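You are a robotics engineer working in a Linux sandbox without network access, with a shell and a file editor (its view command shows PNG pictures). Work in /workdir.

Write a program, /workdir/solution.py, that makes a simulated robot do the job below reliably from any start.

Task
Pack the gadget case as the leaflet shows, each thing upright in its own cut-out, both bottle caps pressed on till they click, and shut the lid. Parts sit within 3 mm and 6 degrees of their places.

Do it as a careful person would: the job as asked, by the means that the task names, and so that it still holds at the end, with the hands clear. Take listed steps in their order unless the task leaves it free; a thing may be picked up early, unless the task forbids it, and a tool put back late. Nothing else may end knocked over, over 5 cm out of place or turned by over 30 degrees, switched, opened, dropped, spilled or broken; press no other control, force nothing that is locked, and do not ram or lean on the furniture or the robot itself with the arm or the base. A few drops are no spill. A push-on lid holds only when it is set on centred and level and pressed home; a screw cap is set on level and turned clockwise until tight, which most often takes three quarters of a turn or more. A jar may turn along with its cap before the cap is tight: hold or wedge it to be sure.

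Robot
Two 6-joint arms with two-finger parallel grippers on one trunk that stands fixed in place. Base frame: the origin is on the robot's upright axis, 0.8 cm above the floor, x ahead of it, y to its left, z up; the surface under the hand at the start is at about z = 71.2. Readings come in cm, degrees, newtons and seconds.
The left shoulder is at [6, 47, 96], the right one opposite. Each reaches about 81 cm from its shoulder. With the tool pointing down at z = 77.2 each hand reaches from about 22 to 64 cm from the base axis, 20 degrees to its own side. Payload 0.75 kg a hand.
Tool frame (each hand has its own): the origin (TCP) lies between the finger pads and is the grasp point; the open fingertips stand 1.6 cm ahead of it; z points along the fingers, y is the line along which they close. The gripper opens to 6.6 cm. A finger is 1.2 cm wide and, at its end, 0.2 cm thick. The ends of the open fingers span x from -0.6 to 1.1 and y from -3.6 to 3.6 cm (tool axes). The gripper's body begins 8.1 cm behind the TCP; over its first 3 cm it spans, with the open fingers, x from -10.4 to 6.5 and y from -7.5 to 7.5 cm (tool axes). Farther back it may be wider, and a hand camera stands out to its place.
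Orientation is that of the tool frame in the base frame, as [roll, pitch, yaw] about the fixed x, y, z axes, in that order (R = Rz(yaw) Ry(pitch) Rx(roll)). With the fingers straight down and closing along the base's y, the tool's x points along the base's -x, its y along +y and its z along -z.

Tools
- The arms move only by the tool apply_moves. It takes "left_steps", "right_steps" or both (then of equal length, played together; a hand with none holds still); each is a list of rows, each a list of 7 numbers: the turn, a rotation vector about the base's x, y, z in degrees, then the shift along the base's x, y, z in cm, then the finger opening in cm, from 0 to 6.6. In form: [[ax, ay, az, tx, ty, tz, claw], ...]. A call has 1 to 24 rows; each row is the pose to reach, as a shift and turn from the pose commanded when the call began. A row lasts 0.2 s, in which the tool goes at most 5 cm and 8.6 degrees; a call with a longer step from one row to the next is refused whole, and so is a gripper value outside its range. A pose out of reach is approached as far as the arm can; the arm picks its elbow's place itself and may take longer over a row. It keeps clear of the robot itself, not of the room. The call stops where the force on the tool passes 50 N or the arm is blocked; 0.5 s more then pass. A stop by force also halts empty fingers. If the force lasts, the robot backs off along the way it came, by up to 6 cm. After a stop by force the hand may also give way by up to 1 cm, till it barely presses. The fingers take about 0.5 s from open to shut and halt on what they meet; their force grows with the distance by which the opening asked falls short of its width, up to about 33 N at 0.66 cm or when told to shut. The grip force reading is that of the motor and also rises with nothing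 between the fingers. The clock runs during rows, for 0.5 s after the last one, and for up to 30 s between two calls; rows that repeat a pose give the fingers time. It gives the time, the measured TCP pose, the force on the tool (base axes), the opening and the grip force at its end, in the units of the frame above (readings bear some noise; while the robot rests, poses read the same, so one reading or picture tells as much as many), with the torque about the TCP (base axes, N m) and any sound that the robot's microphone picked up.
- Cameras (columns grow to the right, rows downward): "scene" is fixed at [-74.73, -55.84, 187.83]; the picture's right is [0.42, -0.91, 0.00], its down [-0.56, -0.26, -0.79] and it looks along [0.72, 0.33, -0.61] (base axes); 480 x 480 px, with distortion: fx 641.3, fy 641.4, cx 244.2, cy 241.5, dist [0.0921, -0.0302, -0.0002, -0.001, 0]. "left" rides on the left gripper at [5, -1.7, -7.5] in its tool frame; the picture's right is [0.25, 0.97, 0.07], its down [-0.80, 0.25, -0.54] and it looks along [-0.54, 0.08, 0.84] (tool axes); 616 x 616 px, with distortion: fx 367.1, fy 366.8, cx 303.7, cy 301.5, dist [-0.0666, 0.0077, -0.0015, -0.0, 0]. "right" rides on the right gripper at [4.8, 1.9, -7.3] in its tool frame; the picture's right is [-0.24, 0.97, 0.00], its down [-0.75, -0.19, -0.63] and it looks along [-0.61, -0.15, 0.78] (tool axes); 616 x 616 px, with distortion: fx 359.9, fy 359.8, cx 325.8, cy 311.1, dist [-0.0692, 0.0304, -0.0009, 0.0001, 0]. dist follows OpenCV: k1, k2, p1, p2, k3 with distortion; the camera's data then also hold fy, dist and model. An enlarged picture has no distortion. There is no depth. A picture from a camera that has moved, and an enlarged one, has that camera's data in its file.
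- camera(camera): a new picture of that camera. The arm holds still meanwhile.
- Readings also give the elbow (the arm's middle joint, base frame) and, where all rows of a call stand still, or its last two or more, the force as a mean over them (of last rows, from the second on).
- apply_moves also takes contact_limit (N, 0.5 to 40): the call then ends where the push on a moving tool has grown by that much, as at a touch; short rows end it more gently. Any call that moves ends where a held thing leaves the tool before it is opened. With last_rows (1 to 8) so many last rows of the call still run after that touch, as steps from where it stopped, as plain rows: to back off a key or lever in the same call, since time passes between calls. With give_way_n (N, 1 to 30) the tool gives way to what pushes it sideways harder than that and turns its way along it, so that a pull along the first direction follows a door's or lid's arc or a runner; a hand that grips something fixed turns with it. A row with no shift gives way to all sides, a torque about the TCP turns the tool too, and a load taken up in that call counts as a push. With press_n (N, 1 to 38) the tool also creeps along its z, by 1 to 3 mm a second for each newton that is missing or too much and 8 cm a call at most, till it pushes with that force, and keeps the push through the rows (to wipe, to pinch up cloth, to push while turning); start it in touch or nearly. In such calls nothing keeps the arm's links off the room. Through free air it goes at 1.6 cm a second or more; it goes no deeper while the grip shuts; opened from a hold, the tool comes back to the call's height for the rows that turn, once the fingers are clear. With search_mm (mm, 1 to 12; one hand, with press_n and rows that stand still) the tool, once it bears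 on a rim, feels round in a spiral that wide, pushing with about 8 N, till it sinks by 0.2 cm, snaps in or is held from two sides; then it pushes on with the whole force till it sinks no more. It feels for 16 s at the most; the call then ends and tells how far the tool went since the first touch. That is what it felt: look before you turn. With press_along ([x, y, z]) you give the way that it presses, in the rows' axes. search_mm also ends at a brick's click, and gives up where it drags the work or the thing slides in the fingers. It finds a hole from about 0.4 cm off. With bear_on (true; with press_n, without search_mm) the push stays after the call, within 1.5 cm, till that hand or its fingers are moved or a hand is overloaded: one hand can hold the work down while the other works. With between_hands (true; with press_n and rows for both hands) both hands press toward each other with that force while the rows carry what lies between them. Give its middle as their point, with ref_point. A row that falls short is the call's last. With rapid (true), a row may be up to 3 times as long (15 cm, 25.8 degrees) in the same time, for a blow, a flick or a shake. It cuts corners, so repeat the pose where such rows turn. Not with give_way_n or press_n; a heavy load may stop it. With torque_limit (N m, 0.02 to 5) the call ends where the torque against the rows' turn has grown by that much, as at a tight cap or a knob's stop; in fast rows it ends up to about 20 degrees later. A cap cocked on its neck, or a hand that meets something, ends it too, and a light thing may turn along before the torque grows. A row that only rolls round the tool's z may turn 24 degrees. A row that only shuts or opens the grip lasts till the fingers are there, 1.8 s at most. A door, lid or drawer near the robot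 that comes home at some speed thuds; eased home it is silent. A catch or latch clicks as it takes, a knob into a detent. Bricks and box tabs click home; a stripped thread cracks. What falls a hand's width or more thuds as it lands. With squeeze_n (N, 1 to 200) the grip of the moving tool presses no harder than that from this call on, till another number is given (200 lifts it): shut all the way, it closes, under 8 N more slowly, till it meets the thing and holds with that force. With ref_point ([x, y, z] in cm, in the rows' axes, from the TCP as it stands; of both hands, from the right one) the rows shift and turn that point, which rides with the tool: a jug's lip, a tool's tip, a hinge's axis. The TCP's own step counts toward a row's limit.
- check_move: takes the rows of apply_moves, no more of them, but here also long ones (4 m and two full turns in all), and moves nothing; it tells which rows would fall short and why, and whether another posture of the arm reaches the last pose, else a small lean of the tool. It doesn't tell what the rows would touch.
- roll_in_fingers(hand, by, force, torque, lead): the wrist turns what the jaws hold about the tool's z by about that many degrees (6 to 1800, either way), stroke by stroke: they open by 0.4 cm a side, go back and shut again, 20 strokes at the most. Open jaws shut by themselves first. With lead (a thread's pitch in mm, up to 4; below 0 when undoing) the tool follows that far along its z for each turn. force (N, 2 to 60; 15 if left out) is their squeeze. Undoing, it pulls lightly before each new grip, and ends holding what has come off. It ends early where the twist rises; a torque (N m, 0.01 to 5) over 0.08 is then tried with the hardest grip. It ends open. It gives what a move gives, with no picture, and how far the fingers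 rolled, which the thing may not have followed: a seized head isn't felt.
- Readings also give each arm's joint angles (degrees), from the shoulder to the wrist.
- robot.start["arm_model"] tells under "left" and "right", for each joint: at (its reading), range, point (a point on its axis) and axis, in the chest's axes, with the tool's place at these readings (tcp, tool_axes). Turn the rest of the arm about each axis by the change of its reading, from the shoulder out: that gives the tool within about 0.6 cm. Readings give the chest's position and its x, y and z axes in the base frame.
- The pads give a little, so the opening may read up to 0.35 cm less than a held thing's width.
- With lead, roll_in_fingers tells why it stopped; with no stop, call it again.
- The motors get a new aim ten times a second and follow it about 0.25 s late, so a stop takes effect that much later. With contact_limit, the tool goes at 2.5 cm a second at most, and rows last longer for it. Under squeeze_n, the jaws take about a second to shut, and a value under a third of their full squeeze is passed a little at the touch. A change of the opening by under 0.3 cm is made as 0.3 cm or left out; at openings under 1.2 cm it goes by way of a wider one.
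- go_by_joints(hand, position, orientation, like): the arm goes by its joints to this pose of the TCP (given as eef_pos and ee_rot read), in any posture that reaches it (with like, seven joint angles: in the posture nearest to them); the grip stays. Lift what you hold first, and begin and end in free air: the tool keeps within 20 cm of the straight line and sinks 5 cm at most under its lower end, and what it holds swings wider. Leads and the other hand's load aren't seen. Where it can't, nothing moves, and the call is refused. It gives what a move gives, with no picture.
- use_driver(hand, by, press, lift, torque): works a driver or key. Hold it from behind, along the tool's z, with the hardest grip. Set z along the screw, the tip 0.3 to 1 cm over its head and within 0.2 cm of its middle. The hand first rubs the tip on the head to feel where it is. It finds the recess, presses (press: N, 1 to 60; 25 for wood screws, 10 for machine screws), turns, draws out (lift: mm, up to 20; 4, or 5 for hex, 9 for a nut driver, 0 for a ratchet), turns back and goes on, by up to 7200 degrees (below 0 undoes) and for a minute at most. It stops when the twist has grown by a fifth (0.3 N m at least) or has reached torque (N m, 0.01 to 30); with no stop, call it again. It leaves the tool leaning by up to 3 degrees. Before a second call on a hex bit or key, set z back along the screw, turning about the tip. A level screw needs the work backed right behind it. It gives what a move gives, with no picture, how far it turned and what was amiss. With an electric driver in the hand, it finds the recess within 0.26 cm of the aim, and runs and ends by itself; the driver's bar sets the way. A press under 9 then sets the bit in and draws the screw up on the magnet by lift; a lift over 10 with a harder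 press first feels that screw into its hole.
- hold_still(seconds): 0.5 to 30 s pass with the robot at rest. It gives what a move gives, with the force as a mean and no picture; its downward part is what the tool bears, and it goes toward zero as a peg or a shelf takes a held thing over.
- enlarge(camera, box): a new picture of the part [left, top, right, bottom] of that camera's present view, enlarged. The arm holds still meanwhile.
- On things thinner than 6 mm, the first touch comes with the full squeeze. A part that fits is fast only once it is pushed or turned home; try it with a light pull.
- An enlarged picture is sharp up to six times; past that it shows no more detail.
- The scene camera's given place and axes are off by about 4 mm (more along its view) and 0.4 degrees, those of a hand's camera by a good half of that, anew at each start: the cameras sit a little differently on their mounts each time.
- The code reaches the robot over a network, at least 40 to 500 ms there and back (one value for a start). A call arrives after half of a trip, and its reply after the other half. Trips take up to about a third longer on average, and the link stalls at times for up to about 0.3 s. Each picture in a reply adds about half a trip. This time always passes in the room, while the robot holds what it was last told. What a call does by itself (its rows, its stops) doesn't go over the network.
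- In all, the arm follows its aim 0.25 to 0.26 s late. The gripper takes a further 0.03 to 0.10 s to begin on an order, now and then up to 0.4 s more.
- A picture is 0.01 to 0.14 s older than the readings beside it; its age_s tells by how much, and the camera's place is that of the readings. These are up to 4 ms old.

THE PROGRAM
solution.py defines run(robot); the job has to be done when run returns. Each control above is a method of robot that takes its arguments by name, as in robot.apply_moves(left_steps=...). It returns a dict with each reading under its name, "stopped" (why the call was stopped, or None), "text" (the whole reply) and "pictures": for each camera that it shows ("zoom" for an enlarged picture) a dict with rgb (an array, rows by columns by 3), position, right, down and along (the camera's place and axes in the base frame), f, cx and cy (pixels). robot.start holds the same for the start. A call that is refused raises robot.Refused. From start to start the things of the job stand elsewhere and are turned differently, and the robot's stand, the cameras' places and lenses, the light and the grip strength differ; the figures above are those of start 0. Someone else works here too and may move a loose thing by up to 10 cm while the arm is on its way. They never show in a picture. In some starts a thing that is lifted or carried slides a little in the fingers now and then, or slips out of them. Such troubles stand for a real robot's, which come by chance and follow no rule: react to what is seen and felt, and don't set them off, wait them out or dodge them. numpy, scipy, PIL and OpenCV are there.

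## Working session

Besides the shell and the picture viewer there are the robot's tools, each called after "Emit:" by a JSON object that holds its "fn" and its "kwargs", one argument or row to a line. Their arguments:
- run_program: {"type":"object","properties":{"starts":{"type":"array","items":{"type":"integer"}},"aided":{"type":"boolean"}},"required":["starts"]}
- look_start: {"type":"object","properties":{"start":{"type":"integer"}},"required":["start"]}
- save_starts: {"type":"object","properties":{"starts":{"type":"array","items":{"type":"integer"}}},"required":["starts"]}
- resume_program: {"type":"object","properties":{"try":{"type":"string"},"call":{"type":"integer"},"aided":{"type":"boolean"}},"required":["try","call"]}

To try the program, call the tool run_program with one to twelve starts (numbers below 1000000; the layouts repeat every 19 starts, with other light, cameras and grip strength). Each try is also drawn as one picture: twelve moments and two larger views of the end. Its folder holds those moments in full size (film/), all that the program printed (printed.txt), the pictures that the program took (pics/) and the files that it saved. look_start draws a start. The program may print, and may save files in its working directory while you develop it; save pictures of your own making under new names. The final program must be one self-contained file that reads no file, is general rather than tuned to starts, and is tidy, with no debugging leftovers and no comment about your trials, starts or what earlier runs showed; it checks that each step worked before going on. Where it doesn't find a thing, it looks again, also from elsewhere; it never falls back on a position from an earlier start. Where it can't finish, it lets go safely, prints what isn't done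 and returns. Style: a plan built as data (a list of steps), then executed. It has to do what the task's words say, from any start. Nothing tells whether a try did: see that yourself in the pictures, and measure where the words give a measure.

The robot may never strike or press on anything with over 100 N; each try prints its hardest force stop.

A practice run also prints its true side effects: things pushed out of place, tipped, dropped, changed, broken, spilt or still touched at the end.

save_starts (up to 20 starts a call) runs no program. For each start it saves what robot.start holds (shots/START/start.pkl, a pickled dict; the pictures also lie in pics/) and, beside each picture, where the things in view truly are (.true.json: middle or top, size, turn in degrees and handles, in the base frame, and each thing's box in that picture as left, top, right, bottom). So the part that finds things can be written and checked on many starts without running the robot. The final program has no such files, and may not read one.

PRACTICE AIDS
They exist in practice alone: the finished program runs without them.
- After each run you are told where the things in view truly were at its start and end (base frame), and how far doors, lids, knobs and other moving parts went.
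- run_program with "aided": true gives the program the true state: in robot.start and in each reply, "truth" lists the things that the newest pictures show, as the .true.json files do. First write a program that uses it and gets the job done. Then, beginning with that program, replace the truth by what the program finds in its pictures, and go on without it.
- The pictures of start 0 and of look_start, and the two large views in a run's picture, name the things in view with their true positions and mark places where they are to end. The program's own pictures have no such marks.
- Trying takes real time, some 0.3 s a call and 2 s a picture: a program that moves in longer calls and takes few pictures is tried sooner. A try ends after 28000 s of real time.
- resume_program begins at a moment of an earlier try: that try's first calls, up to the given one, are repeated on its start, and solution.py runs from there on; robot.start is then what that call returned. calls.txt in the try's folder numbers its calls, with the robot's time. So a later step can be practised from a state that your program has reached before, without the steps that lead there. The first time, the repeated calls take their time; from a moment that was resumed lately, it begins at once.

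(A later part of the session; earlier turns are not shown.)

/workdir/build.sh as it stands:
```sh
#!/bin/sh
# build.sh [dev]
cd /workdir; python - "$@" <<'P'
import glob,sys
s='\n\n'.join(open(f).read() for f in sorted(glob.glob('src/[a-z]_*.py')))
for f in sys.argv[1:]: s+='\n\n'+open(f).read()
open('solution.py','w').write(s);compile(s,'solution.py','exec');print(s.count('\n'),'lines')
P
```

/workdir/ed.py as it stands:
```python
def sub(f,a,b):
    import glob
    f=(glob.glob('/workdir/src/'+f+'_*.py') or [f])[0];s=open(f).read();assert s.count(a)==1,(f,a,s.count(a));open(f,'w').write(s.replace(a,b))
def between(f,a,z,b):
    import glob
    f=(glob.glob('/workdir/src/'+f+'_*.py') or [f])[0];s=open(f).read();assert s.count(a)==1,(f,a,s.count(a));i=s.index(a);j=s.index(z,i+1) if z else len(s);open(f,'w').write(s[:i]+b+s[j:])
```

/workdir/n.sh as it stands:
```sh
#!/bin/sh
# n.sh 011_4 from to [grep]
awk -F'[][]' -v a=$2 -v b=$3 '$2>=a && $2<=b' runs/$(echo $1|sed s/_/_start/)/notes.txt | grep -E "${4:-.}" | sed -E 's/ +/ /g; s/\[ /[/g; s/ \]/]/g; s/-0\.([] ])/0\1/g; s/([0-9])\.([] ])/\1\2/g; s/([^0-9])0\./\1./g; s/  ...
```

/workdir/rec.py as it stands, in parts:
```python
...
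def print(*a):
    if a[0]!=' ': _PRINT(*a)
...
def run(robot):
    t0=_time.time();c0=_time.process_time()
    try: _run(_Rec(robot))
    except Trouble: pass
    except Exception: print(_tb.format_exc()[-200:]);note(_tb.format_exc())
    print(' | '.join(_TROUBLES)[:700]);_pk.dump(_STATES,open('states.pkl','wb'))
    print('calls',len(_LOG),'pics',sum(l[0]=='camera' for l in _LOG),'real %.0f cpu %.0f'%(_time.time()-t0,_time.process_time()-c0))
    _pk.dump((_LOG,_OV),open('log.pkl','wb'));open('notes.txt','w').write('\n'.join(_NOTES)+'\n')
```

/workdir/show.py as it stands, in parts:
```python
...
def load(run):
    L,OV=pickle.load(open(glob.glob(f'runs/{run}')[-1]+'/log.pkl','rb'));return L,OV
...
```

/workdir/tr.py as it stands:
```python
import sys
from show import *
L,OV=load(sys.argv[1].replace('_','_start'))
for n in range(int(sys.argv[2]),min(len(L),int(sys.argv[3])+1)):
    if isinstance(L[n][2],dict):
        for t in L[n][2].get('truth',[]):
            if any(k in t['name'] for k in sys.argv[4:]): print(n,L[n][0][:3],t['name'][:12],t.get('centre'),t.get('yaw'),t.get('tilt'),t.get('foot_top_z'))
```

Emit:
{"fn": "resume_program", "kwargs": {
  "try": "011_start13",
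  "call": 428,
  "aided": true
}}

```text
start 13: the program ran to its end; ended at 1271 s after 144 calls; force stops 0; side effects: none; picture: runs/020_start13/film.png
truly, at the start (base frame, cm): gadget case middle [47.1, 0.0, 73.8], turned -94.0 degrees; foam insert middle [50.3, -32.3, 73.7], turned 83.0 degrees; mini battery bank middle [34.7, -21.1, 72.9], turned 89.0 degrees; folding charger middle [39.2, 21.6, 73.0], turned 84.0 degrees; fast charger middle [46.0, 38.4, 73.0], turned 105.0 degrees; travel mouse middle [57.8, 36.8, 73.1], turned -141.0 degrees; cologne bottle middle [55.3, 31.4, 75.0], turned -50.0 degrees; lip balm middle [39.9, -33.2, 75.0], turned 169.0 degrees; travel adaptor middle [40.0, 39.9, 74.3], turned -108.0 degrees; mini flashlight middle [41.6, -27.5, 75.1], turned -50.0 degrees; body mist bottle middle [46.9, 32.4, 74.8], turned 11.0 degrees; earbud case middle [57.0, 19.2, 72.9], turned 39.0 degrees; card reader middle [33.0, -29.2, 72.7], turned 49.0 degrees; cable reel middle [38.7, 28.6, 72.9], turned 178.0 degrees; mint tin middle [46.2, 23.5, 72.7], turned 104.0 degrees; cologne cap middle [32.4, -38.2, 72.6], turned -1.0 degrees
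truly, at the end (base frame, cm): gadget case middle [46.5, -0.7, 73.8], turned -93.0 degrees; foam insert middle [42.2, -0.3, 77.1], turned -93.0 degrees; travel adaptor middle [51.7, -0.6, 74.5], turned 87.0 degrees; mini flashlight middle [51.2, -5.6, 75.3], turned -140.0 degrees; body mist bottle middle [51.0, -10.7, 75.0], turned 86.0 degrees; card reader middle [42.5, 3.5, 76.5], turned -94.0 degrees; cable reel middle [41.9, -4.9, 76.6], turned 55.0 degrees; mint tin middle [41.6, -10.6, 76.5], turned -93.0 degrees; mist cap middle [51.0, -10.7, 77.8], turned 42.0 degrees; pocket zip middle [35.1, -57.9, 81.4], slid to 0.0 (shut 0.0, open 31.0); near headboard cupboard flap middle [49.7, 62.4, 96.7], turned to -0.0 degrees (shut 0.0, open 90.0); lens cloth middle [39.3, 75.5, 113.4], its own corners [[31.1, 82.4, 113.7], [32.5, 67.7, 113.4], [47.2, 68.8, 113.7], [45.8, 83.4, 113.4]], 100% lying open; mobile phone middle [45.9, -62.1, 80.0], turned -90.0 degrees; cream goods tray middle [42.1, -31.3, 71.9], turned -97.0 degrees; beige goods tray middle [47.8, 29.9, 71.9], turned -93.0 degrees; phone stand arm middle [54.6, 70.2, 115.0], turned to -0.0 degrees (shut 0.0, open 70.0)
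truly, parts that move: gadget case lid turns from 0 (shut) to 105 (open) degrees: 105 at the start, 105 to 105 on the way, 105 at the end; pocket zip slides from 0 (shut) to 310 (open) mm: 0 at the start, 0 to 0 on the way, 0 at the end; near headboard cupboard flap turns from 0 (shut) to 90 (open) degrees: -0 at the start, -0 to -0 on the way, -0 at the end; phone stand arm turns from 0 (shut) to 70 (open) degrees: -0 at the start, -0 to -0 on the way, -0 at the end

calls 145 pics 33 real 303 cpu 17
```

```bash
cd /workdir && ./n.sh 020_13 22 37 | cut -c1-90; python tr.py 020_13 28 35 insert | grep app | sed 's/app foam insert//'| paste - - ; ./n.sh 020_13 38 145 'PICK|STEP'|cut -c1-30|paste -s;  ./n.sh 020_13 125 145 'LID|case|REPLY|PRESS|push'; rm -f tmp/*.png; python show.py 020_13 27-36 128-145 s=330 c=3
```

```text
[22] grip .0 -> 4.48 4.8
[22] PUT insert case [-4.2 0 3.72] 0 depth 1.3
[23] tr r [-.17 .03 -.23] [.1 .3 -.1] F [1 1 -5] w 4.33
[24] sw r [-.01 -.09 -.17] [-.1 .1 .1] F [1 0 -5] w 4.33
[25] sw r [-.1 -.07 -.13] [-.1 .1 -.2] F [-8 -7 -2] w 4.33
[26] sw r [-.1 -.09 -.14] [-.1 .2 0] F [-6 -9 -1] w 4.33
[27] insert m.75 s44 [.01 -.05 -.02] [-.1 -.2 0]
[27] case m.78 s6 [.11 .04 -.06] [0 -.1 0]
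[27] case m.83 s6 [.12 0 -.11] [0 0 .3]
[28] tr r [-.15 -.07 -.14] [-.2 .2 -.1] F [-1 0 1] w 4.33
[29] insert m.75 s44 [.01 -.05 -.03] [-.1 -.4 0]
[29] case m.00 s0 [0 0 0] [0 0 0]
[29] case m.00 s0 [0 0 0] [0 0 0]
[30] tr r [-.12 .01 .54] [-.1 0 .1] F [-6 -6 9] w 4.33 push 1
[31] tr r [0 -.04 .1] [-.1 0 .2] F [-8 -12 2] w 4.33 push 1.0
[32] grip 6.33 -> 6.35 .1
[33] tr r [0 -.05 -.06] [-.4 .1 .1] F [1 0 -4] w 6.35
[34] case m.80 s32 [.05 .15 .01] [.2 -.1 .1]
[34] case m.79 s32 [.05 .15 0] [.2 0 .1]
[34] insert m.82 s103 [-.04 -.12 -.05] [-.2 0 .2]
[34] insert m.82 s103 [-.04 -.12 -.06] [-.2 0 .2]
[34] STEP pack
[34] PICK earbud case left [57.14 19.59 72.06] w 4.38 tool z [.05 -.07 -1] x [.63 -.77 .08
[35] sw r [.07 -.04 .02] [-.1 -.1 -.2] F [7 5 1] w 6.35
[36] sw r [.08 -.04 .06] [0 -.4 0] F [5 2 2] w 6.35
[37] sw l [.02 0 -.09] [.1 0 .1] F [-7 3 -3] w 5.66
28  [42.0, -0.4, 79.0] -94.0 1 [76.9, 81.1]	30  [42.0, -0.3, 77.5] -94.0 2 [75.1, 79.9]
31  [42.2, -0.3, 77.1] -94.0 0 [75.1, 79.1]	32  [42.2, -0.3, 77.1] -94.0 0 [75.1, 79.1]
33  [42.2, -0.3, 77.1] -94.0 0 [75.1, 79.1]	35  [42.2, -0.3, 77.1] -94.0 0 [75.1, 79.1]
[53] STEP pack	[53] PICK mint tin left [46.29	[72] STEP pack	[72] PICK card reader right [3	[92] STEP pack	[92] PICK cable reel left [38.	[110] STEP shut_lid
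[125] LID 58.0
[125] case m.72 s152 [.04 -.05 -.08] [-.1 -.1 0]
[125] case m.73 s152 [.05 -.04 -.1] [0 -.1 0]
[125] LID 58.0
[133] LID .0
[133] case m.95 s25 [.04 .07 .02] [.1 0 .1]
[133] case m.96 s25 [.04 .07 -.02] [0 0 .1]
[133] LID .0
[133] PRESS lid
[136] case m.00 s0 [0 0 0] [0 0 0]
[136] case m.00 s0 [0 0 0] [0 0 0]
[138] REPLY None ['heard: click']
[138] tr r [-.17 -.08 -.05] [-.2 .3 0] F [0 0 4] w .0 push 3
[142] LID .0
[142] case m.94 s25 [-.03 -.04 -.02] [0 0 0]
[142] case m.94 s25 [-.03 -.04 -.02] [0 0 0]
[142] LID .0
```

View /workdir/tmp/a.png

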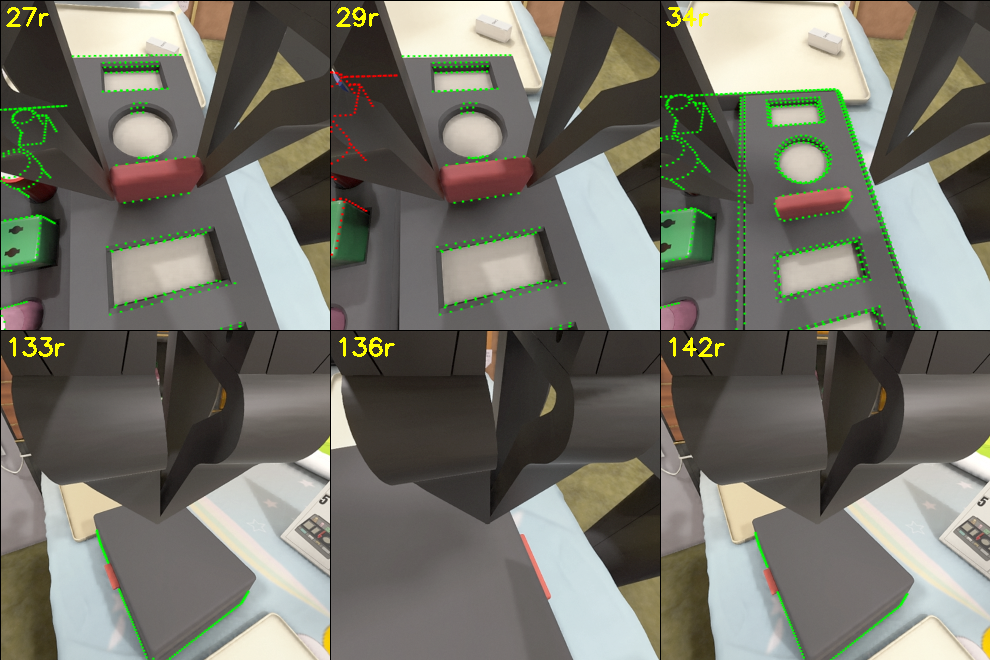

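```bash
cd /workdir && python - <<'E'
from show import *
L,OV=load('020_start13')
for n in (100,110,114,120,125,133,138,142,144):
    print(n,L[n][0],[t for t in L[n][2].get('truth',[]) if 'lid' in t['name'] or t['name']=='gadget case'])
E
ls runs/020_start13/film; tail -3 runs/020_start13/calls.txt | cut -c1-200; python -c "
import cv2;im=cv2.imread('/workdir/runs/020_start13/film.png');print(im.shape);cv2.imwrite('/workdir/tmp/b.png',cv2.resize(im,None,fx=1100/im.shape[1],fy=1100/im.shape[1],interpolation=cv2.INTER_AREA))"
```

```text
100 apply_moves [{'name': 'gadget case', 'centre': [46.4, -0.7, 73.8], 'size': [26.6, 19.1, 5.0], 'yaw': -93.0, 'tilt': 0, 'foot_top_z': [71.3, 76.3]}]
110 camera [{'name': 'gadget case', 'centre': [46.4, -0.7, 73.8], 'size': [26.6, 19.1, 5.0], 'yaw': -93.0, 'tilt': 0, 'foot_top_z': [71.3, 76.3]}]
114 camera [{'name': 'gadget case', 'centre': [46.4, -0.7, 73.8], 'size': [26.6, 19.1, 5.0], 'yaw': -93.0, 'tilt': 0, 'foot_top_z': [71.3, 76.3]}]
120 apply_moves [{'name': 'gadget case', 'centre': [46.5, -0.7, 73.8], 'size': [26.6, 19.1, 5.0], 'yaw': -93.0, 'tilt': 0, 'foot_top_z': [71.3, 76.3]}]
125 camera [{'name': 'gadget case', 'centre': [46.5, -0.7, 73.8], 'size': [26.6, 19.1, 5.0], 'yaw': -93.0, 'tilt': 0, 'foot_top_z': [71.3, 76.3]}]
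133 camera [{'name': 'gadget case', 'centre': [46.5, -0.7, 73.8], 'size': [26.6, 19.1, 5.0], 'yaw': -93.0, 'tilt': 0, 'foot_top_z': [71.3, 76.3]}]
138 apply_moves [{'name': 'gadget case', 'centre': [46.5, -0.7, 73.8], 'size': [26.6, 19.1, 5.0], 'yaw': -93.0, 'tilt': 0, 'foot_top_z': [71.3, 76.3]}]
142 camera [{'name': 'gadget case', 'centre': [46.5, -0.7, 73.8], 'size': [26.6, 19.1, 5.0], 'yaw': -93.0, 'tilt': 0, 'foot_top_z': [71.3, 76.3]}]
144 apply_moves [{'name': 'gadget case', 'centre': [46.5, -0.7, 73.8], 'size': [26.6, 19.1, 5.0], 'yaw': -93.0, 'tilt': 0, 'foot_top_z': [71.3, 76.3]}]
00_902s.png
01_952s.png
02_952s.png
03_1003s.png
04_1056s.png
05_1056s.png
06_1112s.png
07_1112s.png
08_1176s.png
09_1243s.png
10_1243s.png
11_1271s.png
570 1263.9 s camera
571 1266.1 s apply_moves
572 1270.8 s apply_moves
(1000, 1280, 3)
```

View /workdir/tmp/b.png

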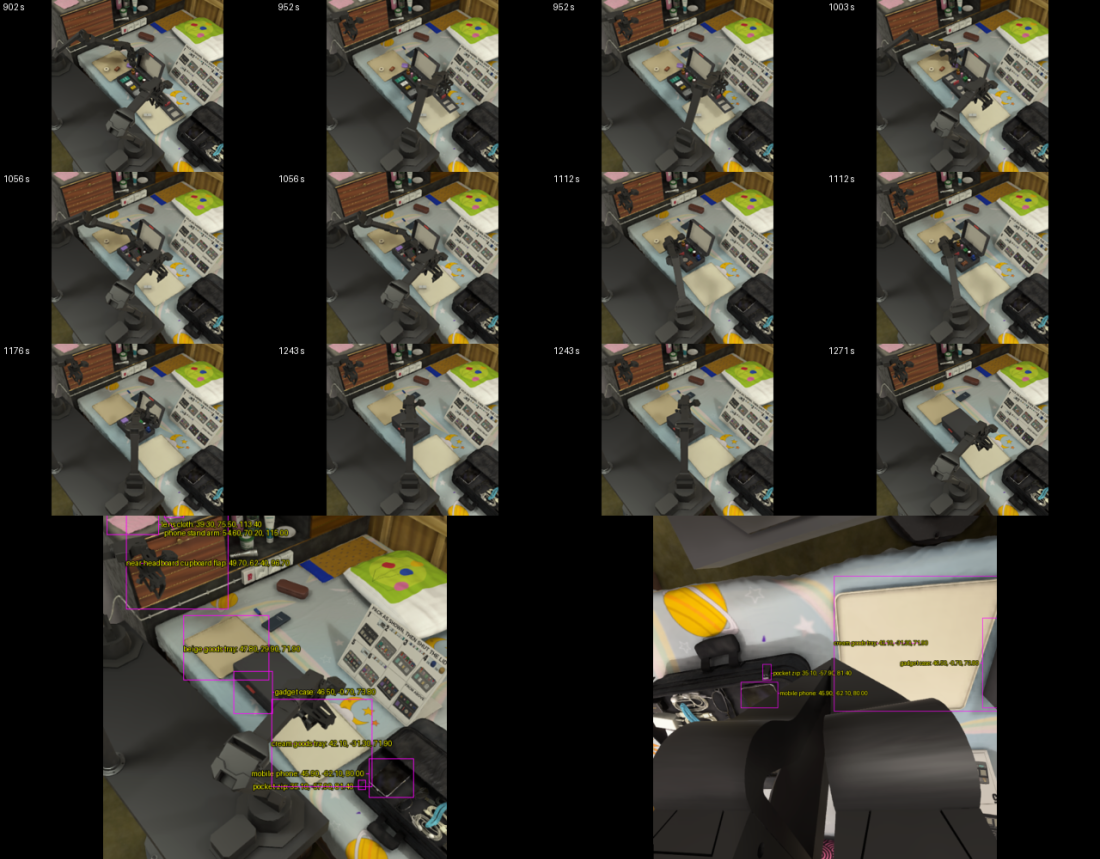

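```bash
cd /workdir
python - <<'E'
from ed import *
sub('rec.py',"'real %.0f cpu %.0f'%(_time.time()-t0,_time.process_time()-c0))","'real %.0f cpu %.0f mem %d'%(_time.time()-t0,_time.process_time()-c0,__import__('resource').getrusage(0).ru_maxrss/1000))")
E
./build.sh rec.py; df -h /workdir | tail -1
```

```text
1827 lines
/dev/vda        252G  3.1G   79G   4% /
```

Emit:
{"fn": "run_program", "kwargs": {
  "starts": [19,20,21,22,23,24,25,26],
  "aided": true
}}

```text
start 19: the program ran to its end; ended at 267 s after 97 calls; force stops 0; side effects: none; picture: runs/021_start19/film.png
truly, at the start (base frame, cm): gadget case middle [50.7, 5.5, 73.6], turned -106.0 degrees; foam insert middle [50.4, -29.2, 73.5], turned 77.0 degrees; mini battery bank middle [36.4, -17.9, 72.7], turned 75.0 degrees; folding charger middle [48.1, 27.9, 72.8], turned 65.0 degrees; fast charger middle [57.0, 44.4, 72.8], turned -58.0 degrees; travel mouse middle [67.6, 39.4, 72.9], turned 24.0 degrees; cologne bottle middle [49.1, 45.8, 74.7], turned -40.0 degrees; lip balm middle [38.7, -32.6, 74.7], turned 17.0 degrees; travel adaptor middle [39.7, -26.0, 74.1], turned 37.0 degrees; mini flashlight middle [65.6, 31.9, 74.8], turned 80.0 degrees; body mist bottle middle [59.7, 35.6, 74.5], turned 74.0 degrees; earbud case middle [65.3, 25.8, 72.7], turned -145.0 degrees; card reader middle [30.8, -22.6, 72.5], turned -81.0 degrees; cable reel middle [50.3, 35.8, 72.7], turned -65.0 degrees; mint tin middle [56.0, 28.4, 72.5], turned -100.0 degrees; cologne cap middle [27.8, -35.3, 72.4], turned 114.0 degrees
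truly, at the end (base frame, cm): gadget case middle [50.7, 5.5, 73.6], turned -106.0 degrees; foam insert middle [50.4, -29.2, 73.5], turned 77.0 degrees; mini battery bank middle [49.2, 14.8, 72.9], turned -106.0 degrees; folding charger middle [48.1, 27.9, 72.8], turned 65.0 degrees; fast charger middle [57.0, 44.4, 72.8], turned -58.0 degrees; travel mouse middle [67.6, 39.4, 72.9], turned 24.0 degrees; cologne bottle middle [49.1, 45.8, 74.7], turned -40.0 degrees; lip balm middle [38.7, -32.6, 74.7], turned 17.0 degrees; travel adaptor middle [39.7, -26.0, 74.1], turned 37.0 degrees; mini flashlight middle [65.6, 31.9, 74.8], turned 80.0 degrees; earbud case middle [65.3, 25.8, 72.7], turned -145.0 degrees; card reader middle [30.8, -22.6, 72.5], turned -81.0 degrees; cologne cap middle [27.8, -35.3, 72.4], turned 114.0 degrees; mist cap middle [33.5, -27.8, 72.4], turned 84.0 degrees; gadget case lid middle [64.7, 1.5, 84.4], turned to 105.0 degrees (shut 0.0, open 105.0); beige goods tray middle [57.8, 34.1, 71.7], turned -97.0 degrees
truly, parts that move: gadget case lid turns from 0 (shut) to 105 (open) degrees: 105 at the start, 105 to 105 on the way, 105 at the end
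Stopped because no arm can take the battery bank to its place. Not done:
97 no arm can take the battery bank to its place | 97 no arm can take the battery bank to its place | 97 no arm can take the battery bank to its place | 97 no arm can take the battery bank to its place | 97 no arm can take the battery bank to its place | 97 no arm can take the battery bank to its place
calls 98 pics 32 real 349 cpu 69 mem 414

start 20: the program ran to its end; ended at 573 s after 234 calls; force stops 0; side effects: pack mist was dropped, not set down; picture: runs/021_start20/film.png
truly, at the start (base frame, cm): gadget case middle [42.9, 2.0, 73.7], turned -87.0 degrees; foam insert middle [54.8, -27.8, 73.7], turned 95.0 degrees; mini battery bank middle [40.4, -19.5, 72.9], turned 93.0 degrees; folding charger middle [31.7, 26.9, 73.0], turned 42.0 degrees; fast charger middle [36.6, 44.1, 73.0], turned 26.0 degrees; travel mouse middle [48.2, 41.8, 73.1], turned -9.0 degrees; cologne bottle middle [47.9, 33.2, 74.9], turned 33.0 degrees; lip balm middle [44.0, -34.1, 74.9], turned -120.0 degrees; travel adaptor middle [42.3, -28.9, 74.3], turned -24.0 degrees; mini flashlight middle [27.4, 43.7, 75.0], turned -156.0 degrees; body mist bottle middle [38.8, 34.8, 74.7], turned 131.0 degrees; earbud case middle [49.7, 27.2, 72.9], turned 144.0 degrees; card reader middle [34.4, -25.4, 72.7], turned -137.0 degrees; cable reel middle [31.8, 34.8, 72.8], turned -119.0 degrees; mint tin middle [38.4, 28.1, 72.7], turned 140.0 degrees; cologne cap middle [35.7, -35.7, 72.6], turned 78.0 degrees
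truly, at the end (base frame, cm): gadget case middle [42.8, 2.2, 73.7], turned -87.0 degrees; foam insert middle [54.8, -27.8, 73.7], turned 95.0 degrees; mini battery bank middle [38.2, 10.6, 73.1], turned -87.0 degrees; folding charger middle [38.6, 4.8, 73.2], turned -87.0 degrees; fast charger middle [38.9, -0.1, 73.2], turned -88.0 degrees; travel mouse middle [39.1, -6.1, 73.3], turned -87.0 degrees; cologne bottle middle [47.9, 33.2, 74.9], turned 33.0 degrees; lip balm middle [44.0, -34.1, 74.9], turned -120.0 degrees; travel adaptor middle [42.3, -28.9, 74.3], turned -24.0 degrees; mini flashlight middle [27.4, 43.7, 75.0], turned -156.0 degrees; body mist bottle middle [37.4, -3.3, 74.9], turned 92.0 degrees; earbud case middle [49.8, 27.2, 72.9], turned 144.0 degrees; card reader middle [34.4, -25.4, 72.7], turned -137.0 degrees; cable reel middle [31.8, 34.8, 72.8], turned -119.0 degrees; mint tin middle [38.4, 28.1, 72.7], turned 140.0 degrees; cologne cap middle [35.7, -35.7, 72.6], turned 78.0 degrees
Stopped because the mist bottle is not to be found. Not done:
181 the mist bottle slipped out of the fingers | 214 the mist bottle slipped out of the fingers | 220 the mist bottle is not to be found | 227 the mist bottle is not to be found | 234 the mist bottle is not to be found | 234 the mist bottle is not to be found
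calls 235 pics 73 real 544 cpu 77 mem 461

start 21: the program ran to its end; ended at 245 s after 96 calls; force stops 0; side effects: none; picture: runs/021_start21/film.png
truly, at the start (base frame, cm): gadget case middle [46.3, 5.3, 73.8], turned -85.0 degrees; foam insert middle [61.5, -22.6, 73.8], turned 98.0 degrees; mini battery bank middle [45.8, -16.4, 73.0], turned 58.0 degrees; folding charger middle [35.0, 28.0, 73.1], turned -156.0 degrees; fast charger middle [40.5, 46.0, 73.1], turned -110.0 degrees; travel mouse middle [47.5, 49.2, 73.2], turned -131.0 degrees; cologne bottle middle [51.2, -22.4, 75.0], turned -15.0 degrees; lip balm middle [49.8, -30.1, 75.0], turned -113.0 degrees; travel adaptor middle [29.7, 42.0, 74.3], turned 91.0 degrees; mini flashlight middle [51.6, 38.1, 75.1], turned 139.0 degrees; body mist bottle middle [39.9, 38.4, 74.8], turned 0.0 degrees; earbud case middle [50.5, 32.2, 73.0], turned -172.0 degrees; card reader middle [42.3, -21.4, 72.9], turned -30.0 degrees; cable reel middle [32.3, 37.2, 73.0], turned 64.0 degrees; mint tin middle [41.1, 29.2, 72.9], turned -49.0 degrees; cologne cap middle [43.5, -37.5, 72.7], turned 99.0 degrees
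truly, at the end (base frame, cm): gadget case middle [46.2, 5.4, 73.8], turned -84.0 degrees; foam insert middle [61.5, -22.6, 73.8], turned 98.0 degrees; mini battery bank middle [41.4, 13.2, 73.2], turned -84.0 degrees; folding charger middle [35.0, 28.0, 73.1], turned -156.0 degrees; travel mouse middle [47.5, 49.2, 73.2], turned -131.0 degrees; cologne bottle middle [51.2, -22.4, 75.0], turned -15.0 degrees; lip balm middle [49.8, -30.1, 75.0], turned -113.0 degrees; travel adaptor middle [29.7, 42.0, 74.3], turned 91.0 degrees; mini flashlight middle [51.6, 38.1, 75.1], turned 139.0 degrees; earbud case middle [50.5, 32.2, 73.0], turned -172.0 degrees; card reader middle [42.3, -21.4, 72.9], turned -30.0 degrees; cable reel middle [32.3, 37.2, 73.0], turned 64.0 degrees; mint tin middle [41.1, 29.2, 72.9], turned -49.0 degrees; cologne cap middle [43.5, -37.5, 72.7], turned 99.0 degrees; mist cap middle [45.9, -29.0, 72.7], turned 34.0 degrees; gadget case lid middle [60.2, 6.8, 84.3], turned to 105.0 degrees (shut 0.0, open 105.0)
truly, parts that move: gadget case lid turns from 0 (shut) to 105 (open) degrees: 105 at the start, 105 to 105 on the way, 105 at the end
Stopped because no arm can take the battery bank to its place. Not done:
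96 no arm can take the battery bank to its place | 96 no arm can take the battery bank to its place | 96 no arm can take the battery bank to its place | 96 no arm can take the battery bank to its place | 96 no arm can take the battery bank to its place | 96 no arm can take the battery bank to its place
calls 97 pics 32 real 324 cpu 68 mem 434

start 22: the program ran to its end; ended at 492 s after 162 calls; force stops 0; side effects: none; picture: runs/021_start22/film.png
truly, at the start (base frame, cm): gadget case middle [41.2, -9.6, 73.9], turned -83.0 degrees; foam insert middle [49.7, -42.0, 73.8], turned 87.0 degrees; mini battery bank middle [35.4, -31.4, 73.0], turned 79.0 degrees; folding charger middle [37.8, 18.2, 73.1], turned 50.0 degrees; fast charger middle [45.7, 33.3, 73.1], turned 13.0 degrees; travel mouse middle [55.6, 30.4, 73.2], turned -42.0 degrees; cologne bottle middle [38.6, -41.8, 75.0], turned 84.0 degrees; lip balm middle [37.2, -46.3, 75.0], turned -46.0 degrees; travel adaptor middle [41.4, 31.1, 74.3], turned -66.0 degrees; mini flashlight middle [56.7, 23.5, 75.1], turned -172.0 degrees; body mist bottle middle [49.5, 21.7, 74.8], turned -59.0 degrees; earbud case middle [54.4, 13.0, 73.0], turned -12.0 degrees; card reader middle [30.4, -36.4, 72.8], turned -142.0 degrees; cable reel middle [41.1, 23.7, 73.0], turned 74.0 degrees; mint tin middle [47.1, 16.0, 72.8], turned -107.0 degrees; cologne cap middle [28.8, -52.9, 72.7], turned -163.0 degrees
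truly, at the end (base frame, cm): gadget case middle [41.1, -9.7, 73.9], turned -83.0 degrees; foam insert middle [49.7, -42.0, 73.8], turned 87.0 degrees; mini battery bank middle [36.1, -1.9, 73.2], turned -82.0 degrees; folding charger middle [36.8, -7.5, 73.3], turned -83.0 degrees; fast charger middle [45.7, 33.3, 73.1], turned 13.0 degrees; travel mouse middle [38.3, -18.0, 73.4], turned -82.0 degrees; cologne bottle middle [38.6, -41.8, 75.0], turned 84.0 degrees; lip balm middle [37.2, -46.3, 75.0], turned -46.0 degrees; travel adaptor middle [41.4, 31.1, 74.3], turned -66.0 degrees; mini flashlight middle [56.7, 23.5, 75.1], turned -172.0 degrees; earbud case middle [54.4, 13.0, 73.0], turned -12.0 degrees; card reader middle [30.4, -36.4, 72.8], turned -142.0 degrees; cable reel middle [41.1, 23.7, 73.0], turned 74.0 degrees; cologne cap middle [28.8, -52.9, 72.7], turned -163.0 degrees; mist cap middle [30.4, -43.7, 72.7], turned 85.0 degrees; gadget case lid middle [55.3, -7.8, 84.5], turned to 105.0 degrees (shut 0.0, open 105.0)
truly, parts that move: gadget case lid turns from 0 (shut) to 105 (open) degrees: 105 at the start, 105 to 105 on the way, 105 at the end
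Stopped because no arm can take the fast charger to its place. Not done:
162 no arm can take the fast charger to its place | 162 no arm can take the fast charger to its place | 162 no arm can take the fast charger to its place | 162 no arm can take the fast charger to its place | 162 no arm can take the fast charger to its place | 162 no arm can take the fast charger to its place
calls 163 pics 48 real 470 cpu 76 mem 434

start 23: the program ran to its end; ended at 635 s after 259 calls; force stops 0; side effects: pack torch on the floor; goods tray a was pushed out of place; picture: runs/021_start23/film.png
truly, at the start (base frame, cm): gadget case middle [47.3, 3.4, 73.7], turned -90.0 degrees; foam insert middle [51.7, -28.4, 73.6], turned 86.0 degrees; mini battery bank middle [37.7, -17.5, 72.8], turned 4.0 degrees; folding charger middle [39.8, 24.3, 72.9], turned -44.0 degrees; fast charger middle [48.3, 44.5, 72.9], turned 28.0 degrees; travel mouse middle [55.2, 41.7, 73.0], turned 143.0 degrees; cologne bottle middle [56.0, 32.4, 74.9], turned 95.0 degrees; lip balm middle [43.9, -32.4, 74.9], turned 98.0 degrees; travel adaptor middle [41.1, -24.2, 74.2], turned 102.0 degrees; mini flashlight middle [41.1, 44.3, 75.0], turned -32.0 degrees; body mist bottle middle [48.9, 36.5, 74.7], turned 40.0 degrees; earbud case middle [54.4, 24.7, 72.8], turned -140.0 degrees; card reader middle [35.3, -25.4, 72.6], turned -79.0 degrees; cable reel middle [38.0, 36.0, 72.8], turned -118.0 degrees; mint tin middle [45.7, 27.1, 72.6], turned -176.0 degrees; cologne cap middle [33.7, -40.0, 72.5], turned 159.0 degrees
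truly, at the end (base frame, cm): gadget case middle [46.6, 43.4, 74.6], turned 2.0 degrees; foam insert middle [51.7, -28.4, 73.6], turned 86.0 degrees; mini battery bank middle [37.8, 39.0, 73.6], turned 2.0 degrees; folding charger middle [43.8, 39.1, 73.9], turned 1.0 degrees; fast charger middle [49.1, 39.2, 74.0], turned 2.0 degrees; travel mouse middle [55.1, 39.5, 74.3], turned 1.0 degrees; cologne bottle middle [36.4, 48.3, 75.7], turned -87.0 degrees; lip balm middle [43.9, -32.4, 74.9], turned 98.0 degrees; travel adaptor middle [41.1, -24.2, 74.2], turned 102.0 degrees; body mist bottle middle [56.2, 48.8, 76.1], turned -178.0 degrees; earbud case middle [29.0, 47.6, 72.8], turned -136.0 degrees; card reader middle [35.3, -25.4, 72.6], turned -79.0 degrees; cable reel middle [29.5, 41.6, 72.8], turned -107.0 degrees; mint tin middle [30.2, 37.0, 72.6], turned -163.0 degrees; cologne cap middle [33.7, -40.0, 72.5], turned 159.0 degrees; mist cap middle [32.6, -31.5, 72.5], turned -32.0 degrees
Stopped because the flashlight is not to be found. Not done:
232 the flashlight is not where it was | 238 the flashlight is not to be found | 245 the flashlight is not to be found | 252 the flashlight is not to be found | 259 the flashlight is not to be found | 259 the flashlight is not to be found
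calls 260 pics 80 real 611 cpu 86 mem 510

start 24: the program ran to its end; ended at 990 s after 416 calls; force stops 0; side effects: pack cologne is still touched; picture: runs/021_start24/film.png
truly, at the start (base frame, cm): gadget case middle [46.3, 1.3, 73.6], turned -97.0 degrees; foam insert middle [56.4, -30.8, 73.6], turned 90.0 degrees; mini battery bank middle [40.8, -23.2, 72.8], turned -49.0 degrees; folding charger middle [38.8, 25.5, 72.9], turned -54.0 degrees; fast charger middle [44.8, 44.8, 72.9], turned 129.0 degrees; travel mouse middle [57.3, 42.2, 73.0], turned -166.0 degrees; cologne bottle middle [58.4, 32.1, 74.8], turned 27.0 degrees; lip balm middle [45.7, -36.4, 74.8], turned -55.0 degrees; travel adaptor middle [45.0, -30.1, 74.2], turned 72.0 degrees; mini flashlight middle [36.8, 44.1, 74.9], turned -18.0 degrees; body mist bottle middle [49.4, 31.7, 74.6], turned 48.0 degrees; earbud case middle [55.1, 25.8, 72.8], turned -128.0 degrees; card reader middle [36.7, -29.9, 72.6], turned 51.0 degrees; cable reel middle [38.0, 35.5, 72.7], turned 90.0 degrees; mint tin middle [47.3, 27.3, 72.6], turned -126.0 degrees; cologne cap middle [39.5, -39.6, 72.5], turned 109.0 degrees
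truly, at the end (base frame, cm): gadget case middle [46.2, 1.3, 73.6], turned -97.0 degrees; foam insert middle [56.4, -30.8, 73.6], turned 90.0 degrees; mini battery bank middle [43.2, 10.4, 72.9], turned -97.0 degrees; folding charger middle [42.6, 4.6, 73.0], turned -97.0 degrees; fast charger middle [42.0, -0.3, 73.0], turned -97.0 degrees; travel mouse middle [41.3, -6.2, 73.1], turned -97.0 degrees; cologne bottle middle [49.3, 18.1, 90.9], turned 10.0 degrees; lip balm middle [51.9, 5.7, 75.0], turned 114.0 degrees; travel adaptor middle [51.3, 1.0, 74.3], turned -97.0 degrees; mini flashlight middle [50.7, -3.8, 75.1], turned 11.0 degrees; body mist bottle middle [50.1, -8.7, 74.8], turned 83.0 degrees; earbud case middle [55.1, 25.8, 72.8], turned -128.0 degrees; card reader middle [36.8, -29.9, 72.6], turned 51.0 degrees; cable reel middle [38.0, 35.5, 72.7], turned 90.0 degrees; mint tin middle [47.3, 27.3, 72.6], turned -126.0 degrees; cologne cap middle [49.4, 18.0, 93.8], turned 73.0 degrees
Stopped because the gold cap is not to be found. Not done:
387 the gold cap stays 2.5 cm too high | 396 the gold cap is not where it was | 402 the gold cap is not to be found | 409 the gold cap is not to be found | 416 the gold cap is not to be found | 416 the gold cap is not to be found | 416 the gold cap is not to be found
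calls 417 pics 124 real 935 cpu 100 mem 502

start 25: the program ran to its end; ended at 359 s after 136 calls; force stops 0; side effects: none; picture: runs/021_start25/film.png
truly, at the start (base frame, cm): gadget case middle [50.0, 2.8, 75.3], turned -98.0 degrees; foam insert middle [62.1, -28.7, 75.2], turned 91.0 degrees; mini battery bank middle [46.6, -16.6, 74.5], turned -132.0 degrees; folding charger middle [45.1, 24.2, 74.6], turned 90.0 degrees; fast charger middle [57.7, 41.4, 74.6], turned 90.0 degrees; travel mouse middle [66.4, 42.1, 74.7], turned 88.0 degrees; cologne bottle middle [46.2, 40.3, 76.4], turned 140.0 degrees; lip balm middle [52.8, -31.4, 76.4], turned -22.0 degrees; travel adaptor middle [51.5, -22.2, 75.8], turned 51.0 degrees; mini flashlight middle [68.0, 31.4, 76.5], turned -153.0 degrees; body mist bottle middle [55.8, 33.9, 76.3], turned -36.0 degrees; earbud case middle [62.8, 21.6, 74.5], turned 171.0 degrees; card reader middle [43.2, -22.7, 74.3], turned 20.0 degrees; cable reel middle [45.5, 34.7, 74.4], turned 120.0 degrees; mint tin middle [52.2, 23.8, 74.3], turned -86.0 degrees; cologne cap middle [40.8, -35.8, 74.1], turned -72.0 degrees
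truly, at the end (base frame, cm): gadget case middle [49.8, 3.0, 75.3], turned -98.0 degrees; foam insert middle [62.1, -28.7, 75.2], turned 91.0 degrees; mini battery bank middle [47.0, 11.8, 74.6], turned -98.0 degrees; folding charger middle [46.3, 6.2, 74.7], turned -98.0 degrees; fast charger middle [45.6, 1.4, 74.7], turned -98.0 degrees; travel mouse middle [66.4, 42.1, 74.7], turned 88.0 degrees; cologne bottle middle [46.2, 40.3, 76.4], turned 140.0 degrees; lip balm middle [52.8, -31.4, 76.4], turned -22.0 degrees; travel adaptor middle [51.5, -22.2, 75.8], turned 51.0 degrees; mini flashlight middle [68.0, 31.4, 76.5], turned -153.0 degrees; body mist bottle middle [55.8, 33.9, 76.3], turned -36.0 degrees; earbud case middle [62.8, 21.6, 74.5], turned 171.0 degrees; card reader middle [43.2, -22.7, 74.3], turned 20.0 degrees; cable reel middle [45.5, 34.7, 74.4], turned 120.0 degrees; mint tin middle [52.2, 23.8, 74.3], turned -86.0 degrees; cologne cap middle [40.8, -35.8, 74.1], turned -72.0 degrees
Stopped because no arm can take the battery bank to its place. Not done:
136 no arm can take the battery bank to its place | 136 no arm can take the battery bank to its place | 136 no arm can take the battery bank to its place | 136 no arm can take the battery bank to its place | 136 no arm can take the battery bank to its place | 136 no arm can take the battery bank to its place
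calls 137 pics 42 real 423 cpu 81 mem 419

start 26: the program ran to its end; ended at 1348 s after 544 calls; force stops 0; side effects: none; picture: runs/021_start26/film.png
truly, at the start (base frame, cm): gadget case middle [45.8, 6.9, 75.2], turned -105.0 degrees; foam insert middle [50.9, -25.4, 75.1], turned 82.0 degrees; mini battery bank middle [39.1, -16.0, 74.3], turned -78.0 degrees; folding charger middle [43.2, 30.4, 74.4], turned 81.0 degrees; fast charger middle [51.0, 45.7, 74.4], turned -19.0 degrees; travel mouse middle [61.0, 42.3, 74.5], turned 104.0 degrees; cologne bottle middle [42.8, -25.9, 76.3], turned 155.0 degrees; lip balm middle [42.0, -30.5, 76.3], turned 149.0 degrees; travel adaptor middle [42.6, 47.0, 75.6], turned 72.0 degrees; mini flashlight middle [59.6, 35.5, 76.4], turned -21.0 degrees; body mist bottle middle [51.8, 36.6, 76.1], turned -75.0 degrees; earbud case middle [58.6, 29.5, 74.3], turned -174.0 degrees; card reader middle [36.6, -25.5, 74.1], turned -47.0 degrees; cable reel middle [45.2, 37.2, 74.2], turned 111.0 degrees; mint tin middle [49.9, 29.8, 74.1], turned -25.0 degrees; cologne cap middle [33.7, -32.8, 74.0], turned -20.0 degrees
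truly, at the end (base frame, cm): gadget case middle [47.1, 6.4, 75.2], turned -107.0 degrees; pocket zip middle [35.0, -52.0, 82.8], slid to 0.0 (shut 0.0, open 31.0); mobile phone middle [45.6, -56.8, 81.5], turned -94.0 degrees; carry handle middle [30.3, -65.2, 74.4], turned to -0.0 degrees (shut 0.0, open 85.0); cream goods tray middle [44.6, -26.3, 73.3], turned -86.0 degrees; near headboard cupboard flap middle [56.2, 67.3, 98.1], turned to -0.0 degrees (shut 0.0, open 90.0); beige goods tray middle [52.3, 37.5, 73.3], turned -99.0 degrees; pocket flap middle [55.6, -69.5, 85.0], turned to 180.0 degrees (shut 0.0, open 180.0)
truly, parts that move: pocket zip slides from 0 (shut) to 310 (open) mm: 0 at the start, 0 to 0 on the way, 0 at the end; carry handle turns from 0 (shut) to 85 (open) degrees: -0 at the start, -0 to -0 on the way, -0 at the end; near headboard cupboard flap turns from 0 (shut) to 90 (open) degrees: -0 at the start, -0 to -0 on the way, -0 at the end; pocket flap turns from 0 (shut) to 180 (open) degrees: 180 at the start, 180 to 180 on the way, 180 at the end
249 the cologne stays 1.9 cm too high | 317 the blue cap stays 1.0 cm too high | 322 the blue cap is not seen in the fingers | 453 the card reader is not where it was
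calls 545 pics 149 real 1251 cpu 117 mem 426
```

```bash
cd /workdir; ./n.sh 021_23 213 232 | grep -v 'case m' | cut -c1-100; python tr.py 021_23 218 232 'gadget case' 'cologne b' | grep app | cut -c1-60 | paste - -; rm -f tmp/*.png; python show.py 021_23 218-232 s=300 c=4
```

```text
[213] sw l [.01 .01 .07] [-.1 0 .5] F [-9 2 1] w 4.28
[214] cologne m.75 s29 [.16 .09 -.13] [0 -.1 0]
[214] cologne m.80 s29 [.14 .05 -.19] [-.2 .1 -1.4]
[215] tr l [-.01 -.04 .03] [-.1 .1 .1] F [1 -1 2] w 4.28
[216] cologne m.77 s27 [-.02 -.01 0] [0 0 0]
[216] cologne m.79 s27 [0 -.01 .02] [-.1 -.2 .1]
[217] tr l [-.04 .06 -.01] [.1 .2 .1] F [-1 -1 2] w 4.28
[218] grip .0 -> 2.84 26.0
[218] PUT cologne case [5.21 9.99 .4] 90 depth 2.37
[219] tr l [-.04 .09 0] [.1 .2 .4] F [0 0 -4] w 2.84
[220] sw l [.04 .02 -.06] [-.1 0 -.1] F [-9 5 0] w 2.84
[221] sw l [0 .05 -.12] [.1 .2 -.1] F [-4 4 0] w 2.84
[222] cologne m.85 s19 [.01 .02 .01] [-.6 .1 .5]
[223] tr l [-.14 -.29 -.02] [.2 .2 -.2] F [-1 0 1] w 2.84
[224] cologne m.85 s19 [.04 0 -.04] [-.4 .1 -.1]
[225] tr l [-.01 .05 .08] [0 0 -.1] F [4 -3 6] w 2.84 push 3
[226] grip 3.64 -> 3.64 .1
[227] tr l [-.27 .14 -.65] [.4 .8 .1] F [0 -1 -6] w 3.64
[228] cologne m.90 s19 [-.03 .07 -.01] [0 .1 0]
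[228] cologne m.91 s19 [-.02 .06 0] [-.2 .2 -.3]
[228] STEP pack
[228] PICK flashlight left [40.79 44.45 71.99] w 2.69 tool z [-.27 .33 -.91] x [.58 -.69 -.42]
[229] sw l [-.68 .01 -1.58] [.9 2 -.4] F [11 -9 -9] w 3.96
[230] sw l [-.42 -.41 -.56] [.1 .8 -.8] F [5 -4 -6] w 3.96
[231] sw l [-.17 -.13 -.42] [-.3 .7 -.6] F [8 -2 -10] w 3.96
[232] flashlight m.14 s26 [-.26 -.16 0] [-.2 .2 .1]
[232] flashlight m.12 s26 [-.16 -.65 .08] [0 -.1 -.4]
[232] TROUBLE the flashlight is not where it was
218 app gadget case [46.9, 3.9, 73.7] -90.0 0 [71.2, 76.2]	218 app cologne bott [55.9, 32.4, 74.9] 94.0 0 [71.6, 78.1]
219 app gadget case [46.9, 3.9, 73.7] -90.0 0 [71.2, 76.2]	219 app cologne bott [55.9, 32.4, 83.9] 95.0 0 [80.6, 87.1]
220 app gadget case [46.9, 3.9, 73.7] -90.0 0 [71.2, 76.2]	220 app cologne bott [55.0, 23.4, 83.8] 140.0 2 [80.5, 87.1]
221 app gadget case [46.9, 3.9, 73.7] -90.0 0 [71.2, 76.2]	221 app cologne bott [52.2, 13.9, 83.7] -174.0 0 [80.5, 86.9
223 app gadget case [47.2, 4.0, 73.7] -91.0 0 [71.2, 76.2]	223 app cologne bott [52.0, 13.6, 78.3] -175.0 1 [75.0, 81.5
225 app gadget case [47.2, 4.1, 73.7] -91.0 0 [71.2, 76.2]	225 app cologne bott [52.5, 14.0, 75.1] -175.0 0 [71.8, 78.3
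226 app gadget case [47.2, 4.1, 73.7] -91.0 0 [71.2, 76.2]	226 app cologne bott [52.5, 14.0, 75.1] -175.0 0 [71.8, 78.3
227 app gadget case [47.2, 4.1, 73.7] -91.0 0 [71.2, 76.2]	227 app cologne bott [52.5, 14.0, 75.1] -175.0 0 [71.8, 78.3
229 app gadget case [52.9, 7.4, 75.7] -81.0 12 [71.2, 80.1]	229 app cologne bott [56.0, 18.0, 78.0] -165.0 12 [74.5, 81.
230 app gadget case [53.5, 23.8, 75.0] -28.0 3 [71.7, 78.2]	230 app cologne bott [47.0, 33.0, 76.8] -112.0 3 [73.4, 80.1
231 app gadget case [46.3, 37.9, 75.5] 13.0 6 [71.6, 79.3]	231 app cologne bott [35.4, 40.4, 77.1] -71.0 6 [73.6, 80.5]
```

View /workdir/tmp/a.png

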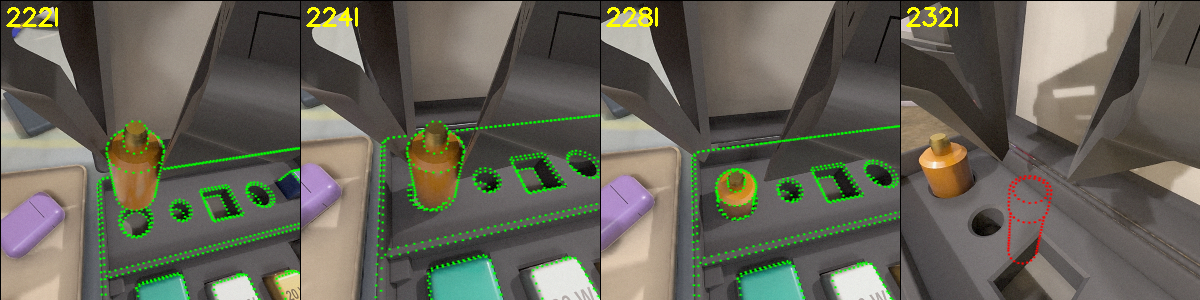

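```bash
cd /workdir && ./n.sh 021_24 378 396 | cut -c1-100| grep -v 'case m'; python tr.py 021_24 383 396 'cologne' | grep app | cut -c1-5,15-70 | paste - -; for s in 19 21; do ./n.sh 021_$s 93 97 'm\.|push|grip';done;  ./n.sh 021_25 0 136 'PICK|PUT|push'|cut -c1-80; ./n.sh 021_25 135 136 'm\.'; rm -f tmp/*.png; python show.py 021_24 382-396 021_19 96-97 021_21 95-96 021_25 135-136 s=330 c=4
```

```text
[378] tr l [-.2 .14 -.43] [.5 .4 -.2] F [-10 7 2] w 3.39
[379] grip .0 -> 2.0 20.8
[379] PUT gold cap cologne [0 0 5.28] 0 depth 1.22
[380] tr l [-.01 -.1 -.2] [-.1 -.1 0] F [3 -2 -4] w 2.0
[381] sw l [-.05 -.16 -.22] [0 .1 0] F [11 -9 -3] w 2.0
[382] gold cap m.89 s6 [-.07 .06 .1] [-.8 -.6 0]
[383] tr l [.25 -.22 .53] [-.5 -.6 -.1] F [-9 7 5] w 2.0
[384] gold cap m.90 s6 [-.07 .06 .1] [-.8 -.6 0]
[385] tr l [.84 -.71 2.54] [-2 -2.1 .1] F [-5 3 20] w 2.0 push 3
[386] tr l [1 -.85 2.56] [-2.1 -2.3 .1] F [5 -4 11] w 2.0 push 3.0
[387] tr l [.36 -.18 .49] [-.4 -.9 -.1] F [11 -7 -1] w 2.0
[387] TROUBLE the gold cap stays 2.5 cm too high
[387] PUT gold cap cologne [0 0 5.28] 0 depth 1.22
[388] tr l [-.06 .04 -.22] [.2 .3 -.1] F [0 0 -4] w 2.0
[389] sw l [-.03 .04 -.21] [-.1 -.1 -.1] F [12 -8 -3] w 2.0
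[390] gold cap m.87 s6 [-.1 .1 .17] [1.7 2.3 .1]
[391] tr l [-.02 .07 .38] [.1 .2 0] F [6 -4 1] w 2.0
[392] gold cap m.89 s6 [-.1 .1 .15] [1.9 2.5 .1]
[393] tr l [-.08 .08 .28] [-.1 .2 0] F [0 0 11] w 2.0 push 3
[394] grip 2.8 -> 2.87 1.2
[395] tr l [0 .01 -.25] [.2 .4 .4] F [1 0 -4] w 2.87
[396] gold cap m.28 s10 [.01 .4 -.08] [.3 .1 0]
[396] gold cap m.42 s12 [-.97 .86 1.14] [.9 -.4 -2.1]
[396] TROUBLE the gold cap is not where it was
383 ae bott [52.9, 9.9, 77.3] 53.0 4 [74.0, 80.5]	383 ae cap [52.7, 10.0, 80.1] 116.0 4 [79.2, 81.0]
385 ae bott [53.3, 9.5, 77.3] 53.0 0 [74.1, 80.4]	385 ae cap [53.3, 9.5, 80.1] 116.0 0 [79.3, 81.0]
386 ae bott [53.5, 9.4, 77.3] 53.0 0 [74.1, 80.4]	386 ae cap [53.5, 9.4, 80.1] 116.0 0 [79.3, 81.0]
387 ae bott [52.8, 10.1, 77.3] 53.0 2 [74.1, 80.5]	387 ae cap [52.8, 10.1, 80.2] 116.0 2 [79.3, 81.0]
388 ae bott [52.7, 10.2, 78.4] 52.0 2 [75.1, 81.6]	388 ae cap [52.8, 10.1, 81.2] 116.0 2 [80.3, 82.1]
389 ae bott [52.4, 10.4, 78.4] 52.0 3 [75.2, 81.6]	389 ae cap [52.5, 10.3, 81.2] 116.0 3 [80.4, 82.1]
391 ae bott [52.5, 10.3, 77.1] 53.0 0 [73.9, 80.2]	391 ae cap [52.5, 10.3, 79.9] 116.0 0 [79.1, 80.8]
393 ae bott [52.5, 10.3, 74.9] 53.0 0 [71.8, 78.1]	393 ae cap [52.5, 10.3, 77.8] 116.0 0 [77.0, 78.6]
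394 ae bott [52.4, 10.4, 74.9] 52.0 0 [71.8, 78.1]	394 ae cap [52.4, 10.4, 77.8] 115.0 0 [77.0, 78.6]
395 ae bott [52.4, 10.4, 79.1] 52.0 3 [75.8, 82.3]	395 ae cap [52.3, 10.5, 81.9] 115.0 3 [81.0, 82.8]
[94] tr l [.04 .06 .11] [-.2 .1 .1] F [-6 3 4] w 3.96 push 3
[95] grip 4.76 -> 4.76 .0
[93] tr l [-.18 -.03 .04] [.2 .2 -.3] F [-4 6 5] w 3.82 push 3
[94] grip 4.62 -> 4.6 .4
[60] PICK folding charger left [45.57 24.27 73.63] w 3.41 tool z [-.09 0 -1] x [
[68] PUT folding charger case [-4.19 2.91 .4] 0 depth 1.18
[76] tr l [-.09 .1 .08] [.1 .1 -.1] F [1 0 6] w 3.29 push 3
[79] PICK fast charger left [58.17 41.54 73.64] w 3.98 tool z [0 .17 -.98] x [-.
[86] PUT fast charger case [-4.19 -2.33 .4] 0 depth 1.18
[94] tr l [-.01 .02 .13] [0 -.1 -.2] F [-1 2 6] w 3.85 push 3
[97] PICK battery bank right [47.03 -16.66 73.59] w 3.98 tool z [-.2 .17 -.97] x
[106] PUT battery bank case [-5.26 -.75 3] -105 depth .0
[113] tr r [.09 -.02 .06] [.2 -.4 .2] F [-1 0 3] w 3.89 push 1
[116] PICK battery bank left [45.64 2.87 76.15] w 3.98 tool z [0 0 -1] x [-.39 -
[125] PUT battery bank case [-4.19 8.85 .4] 0 depth 1.18
[133] tr l [-.03 .04 .1] [-.2 .1 .1] F [-1 0 4] w 3.89 push 3
```

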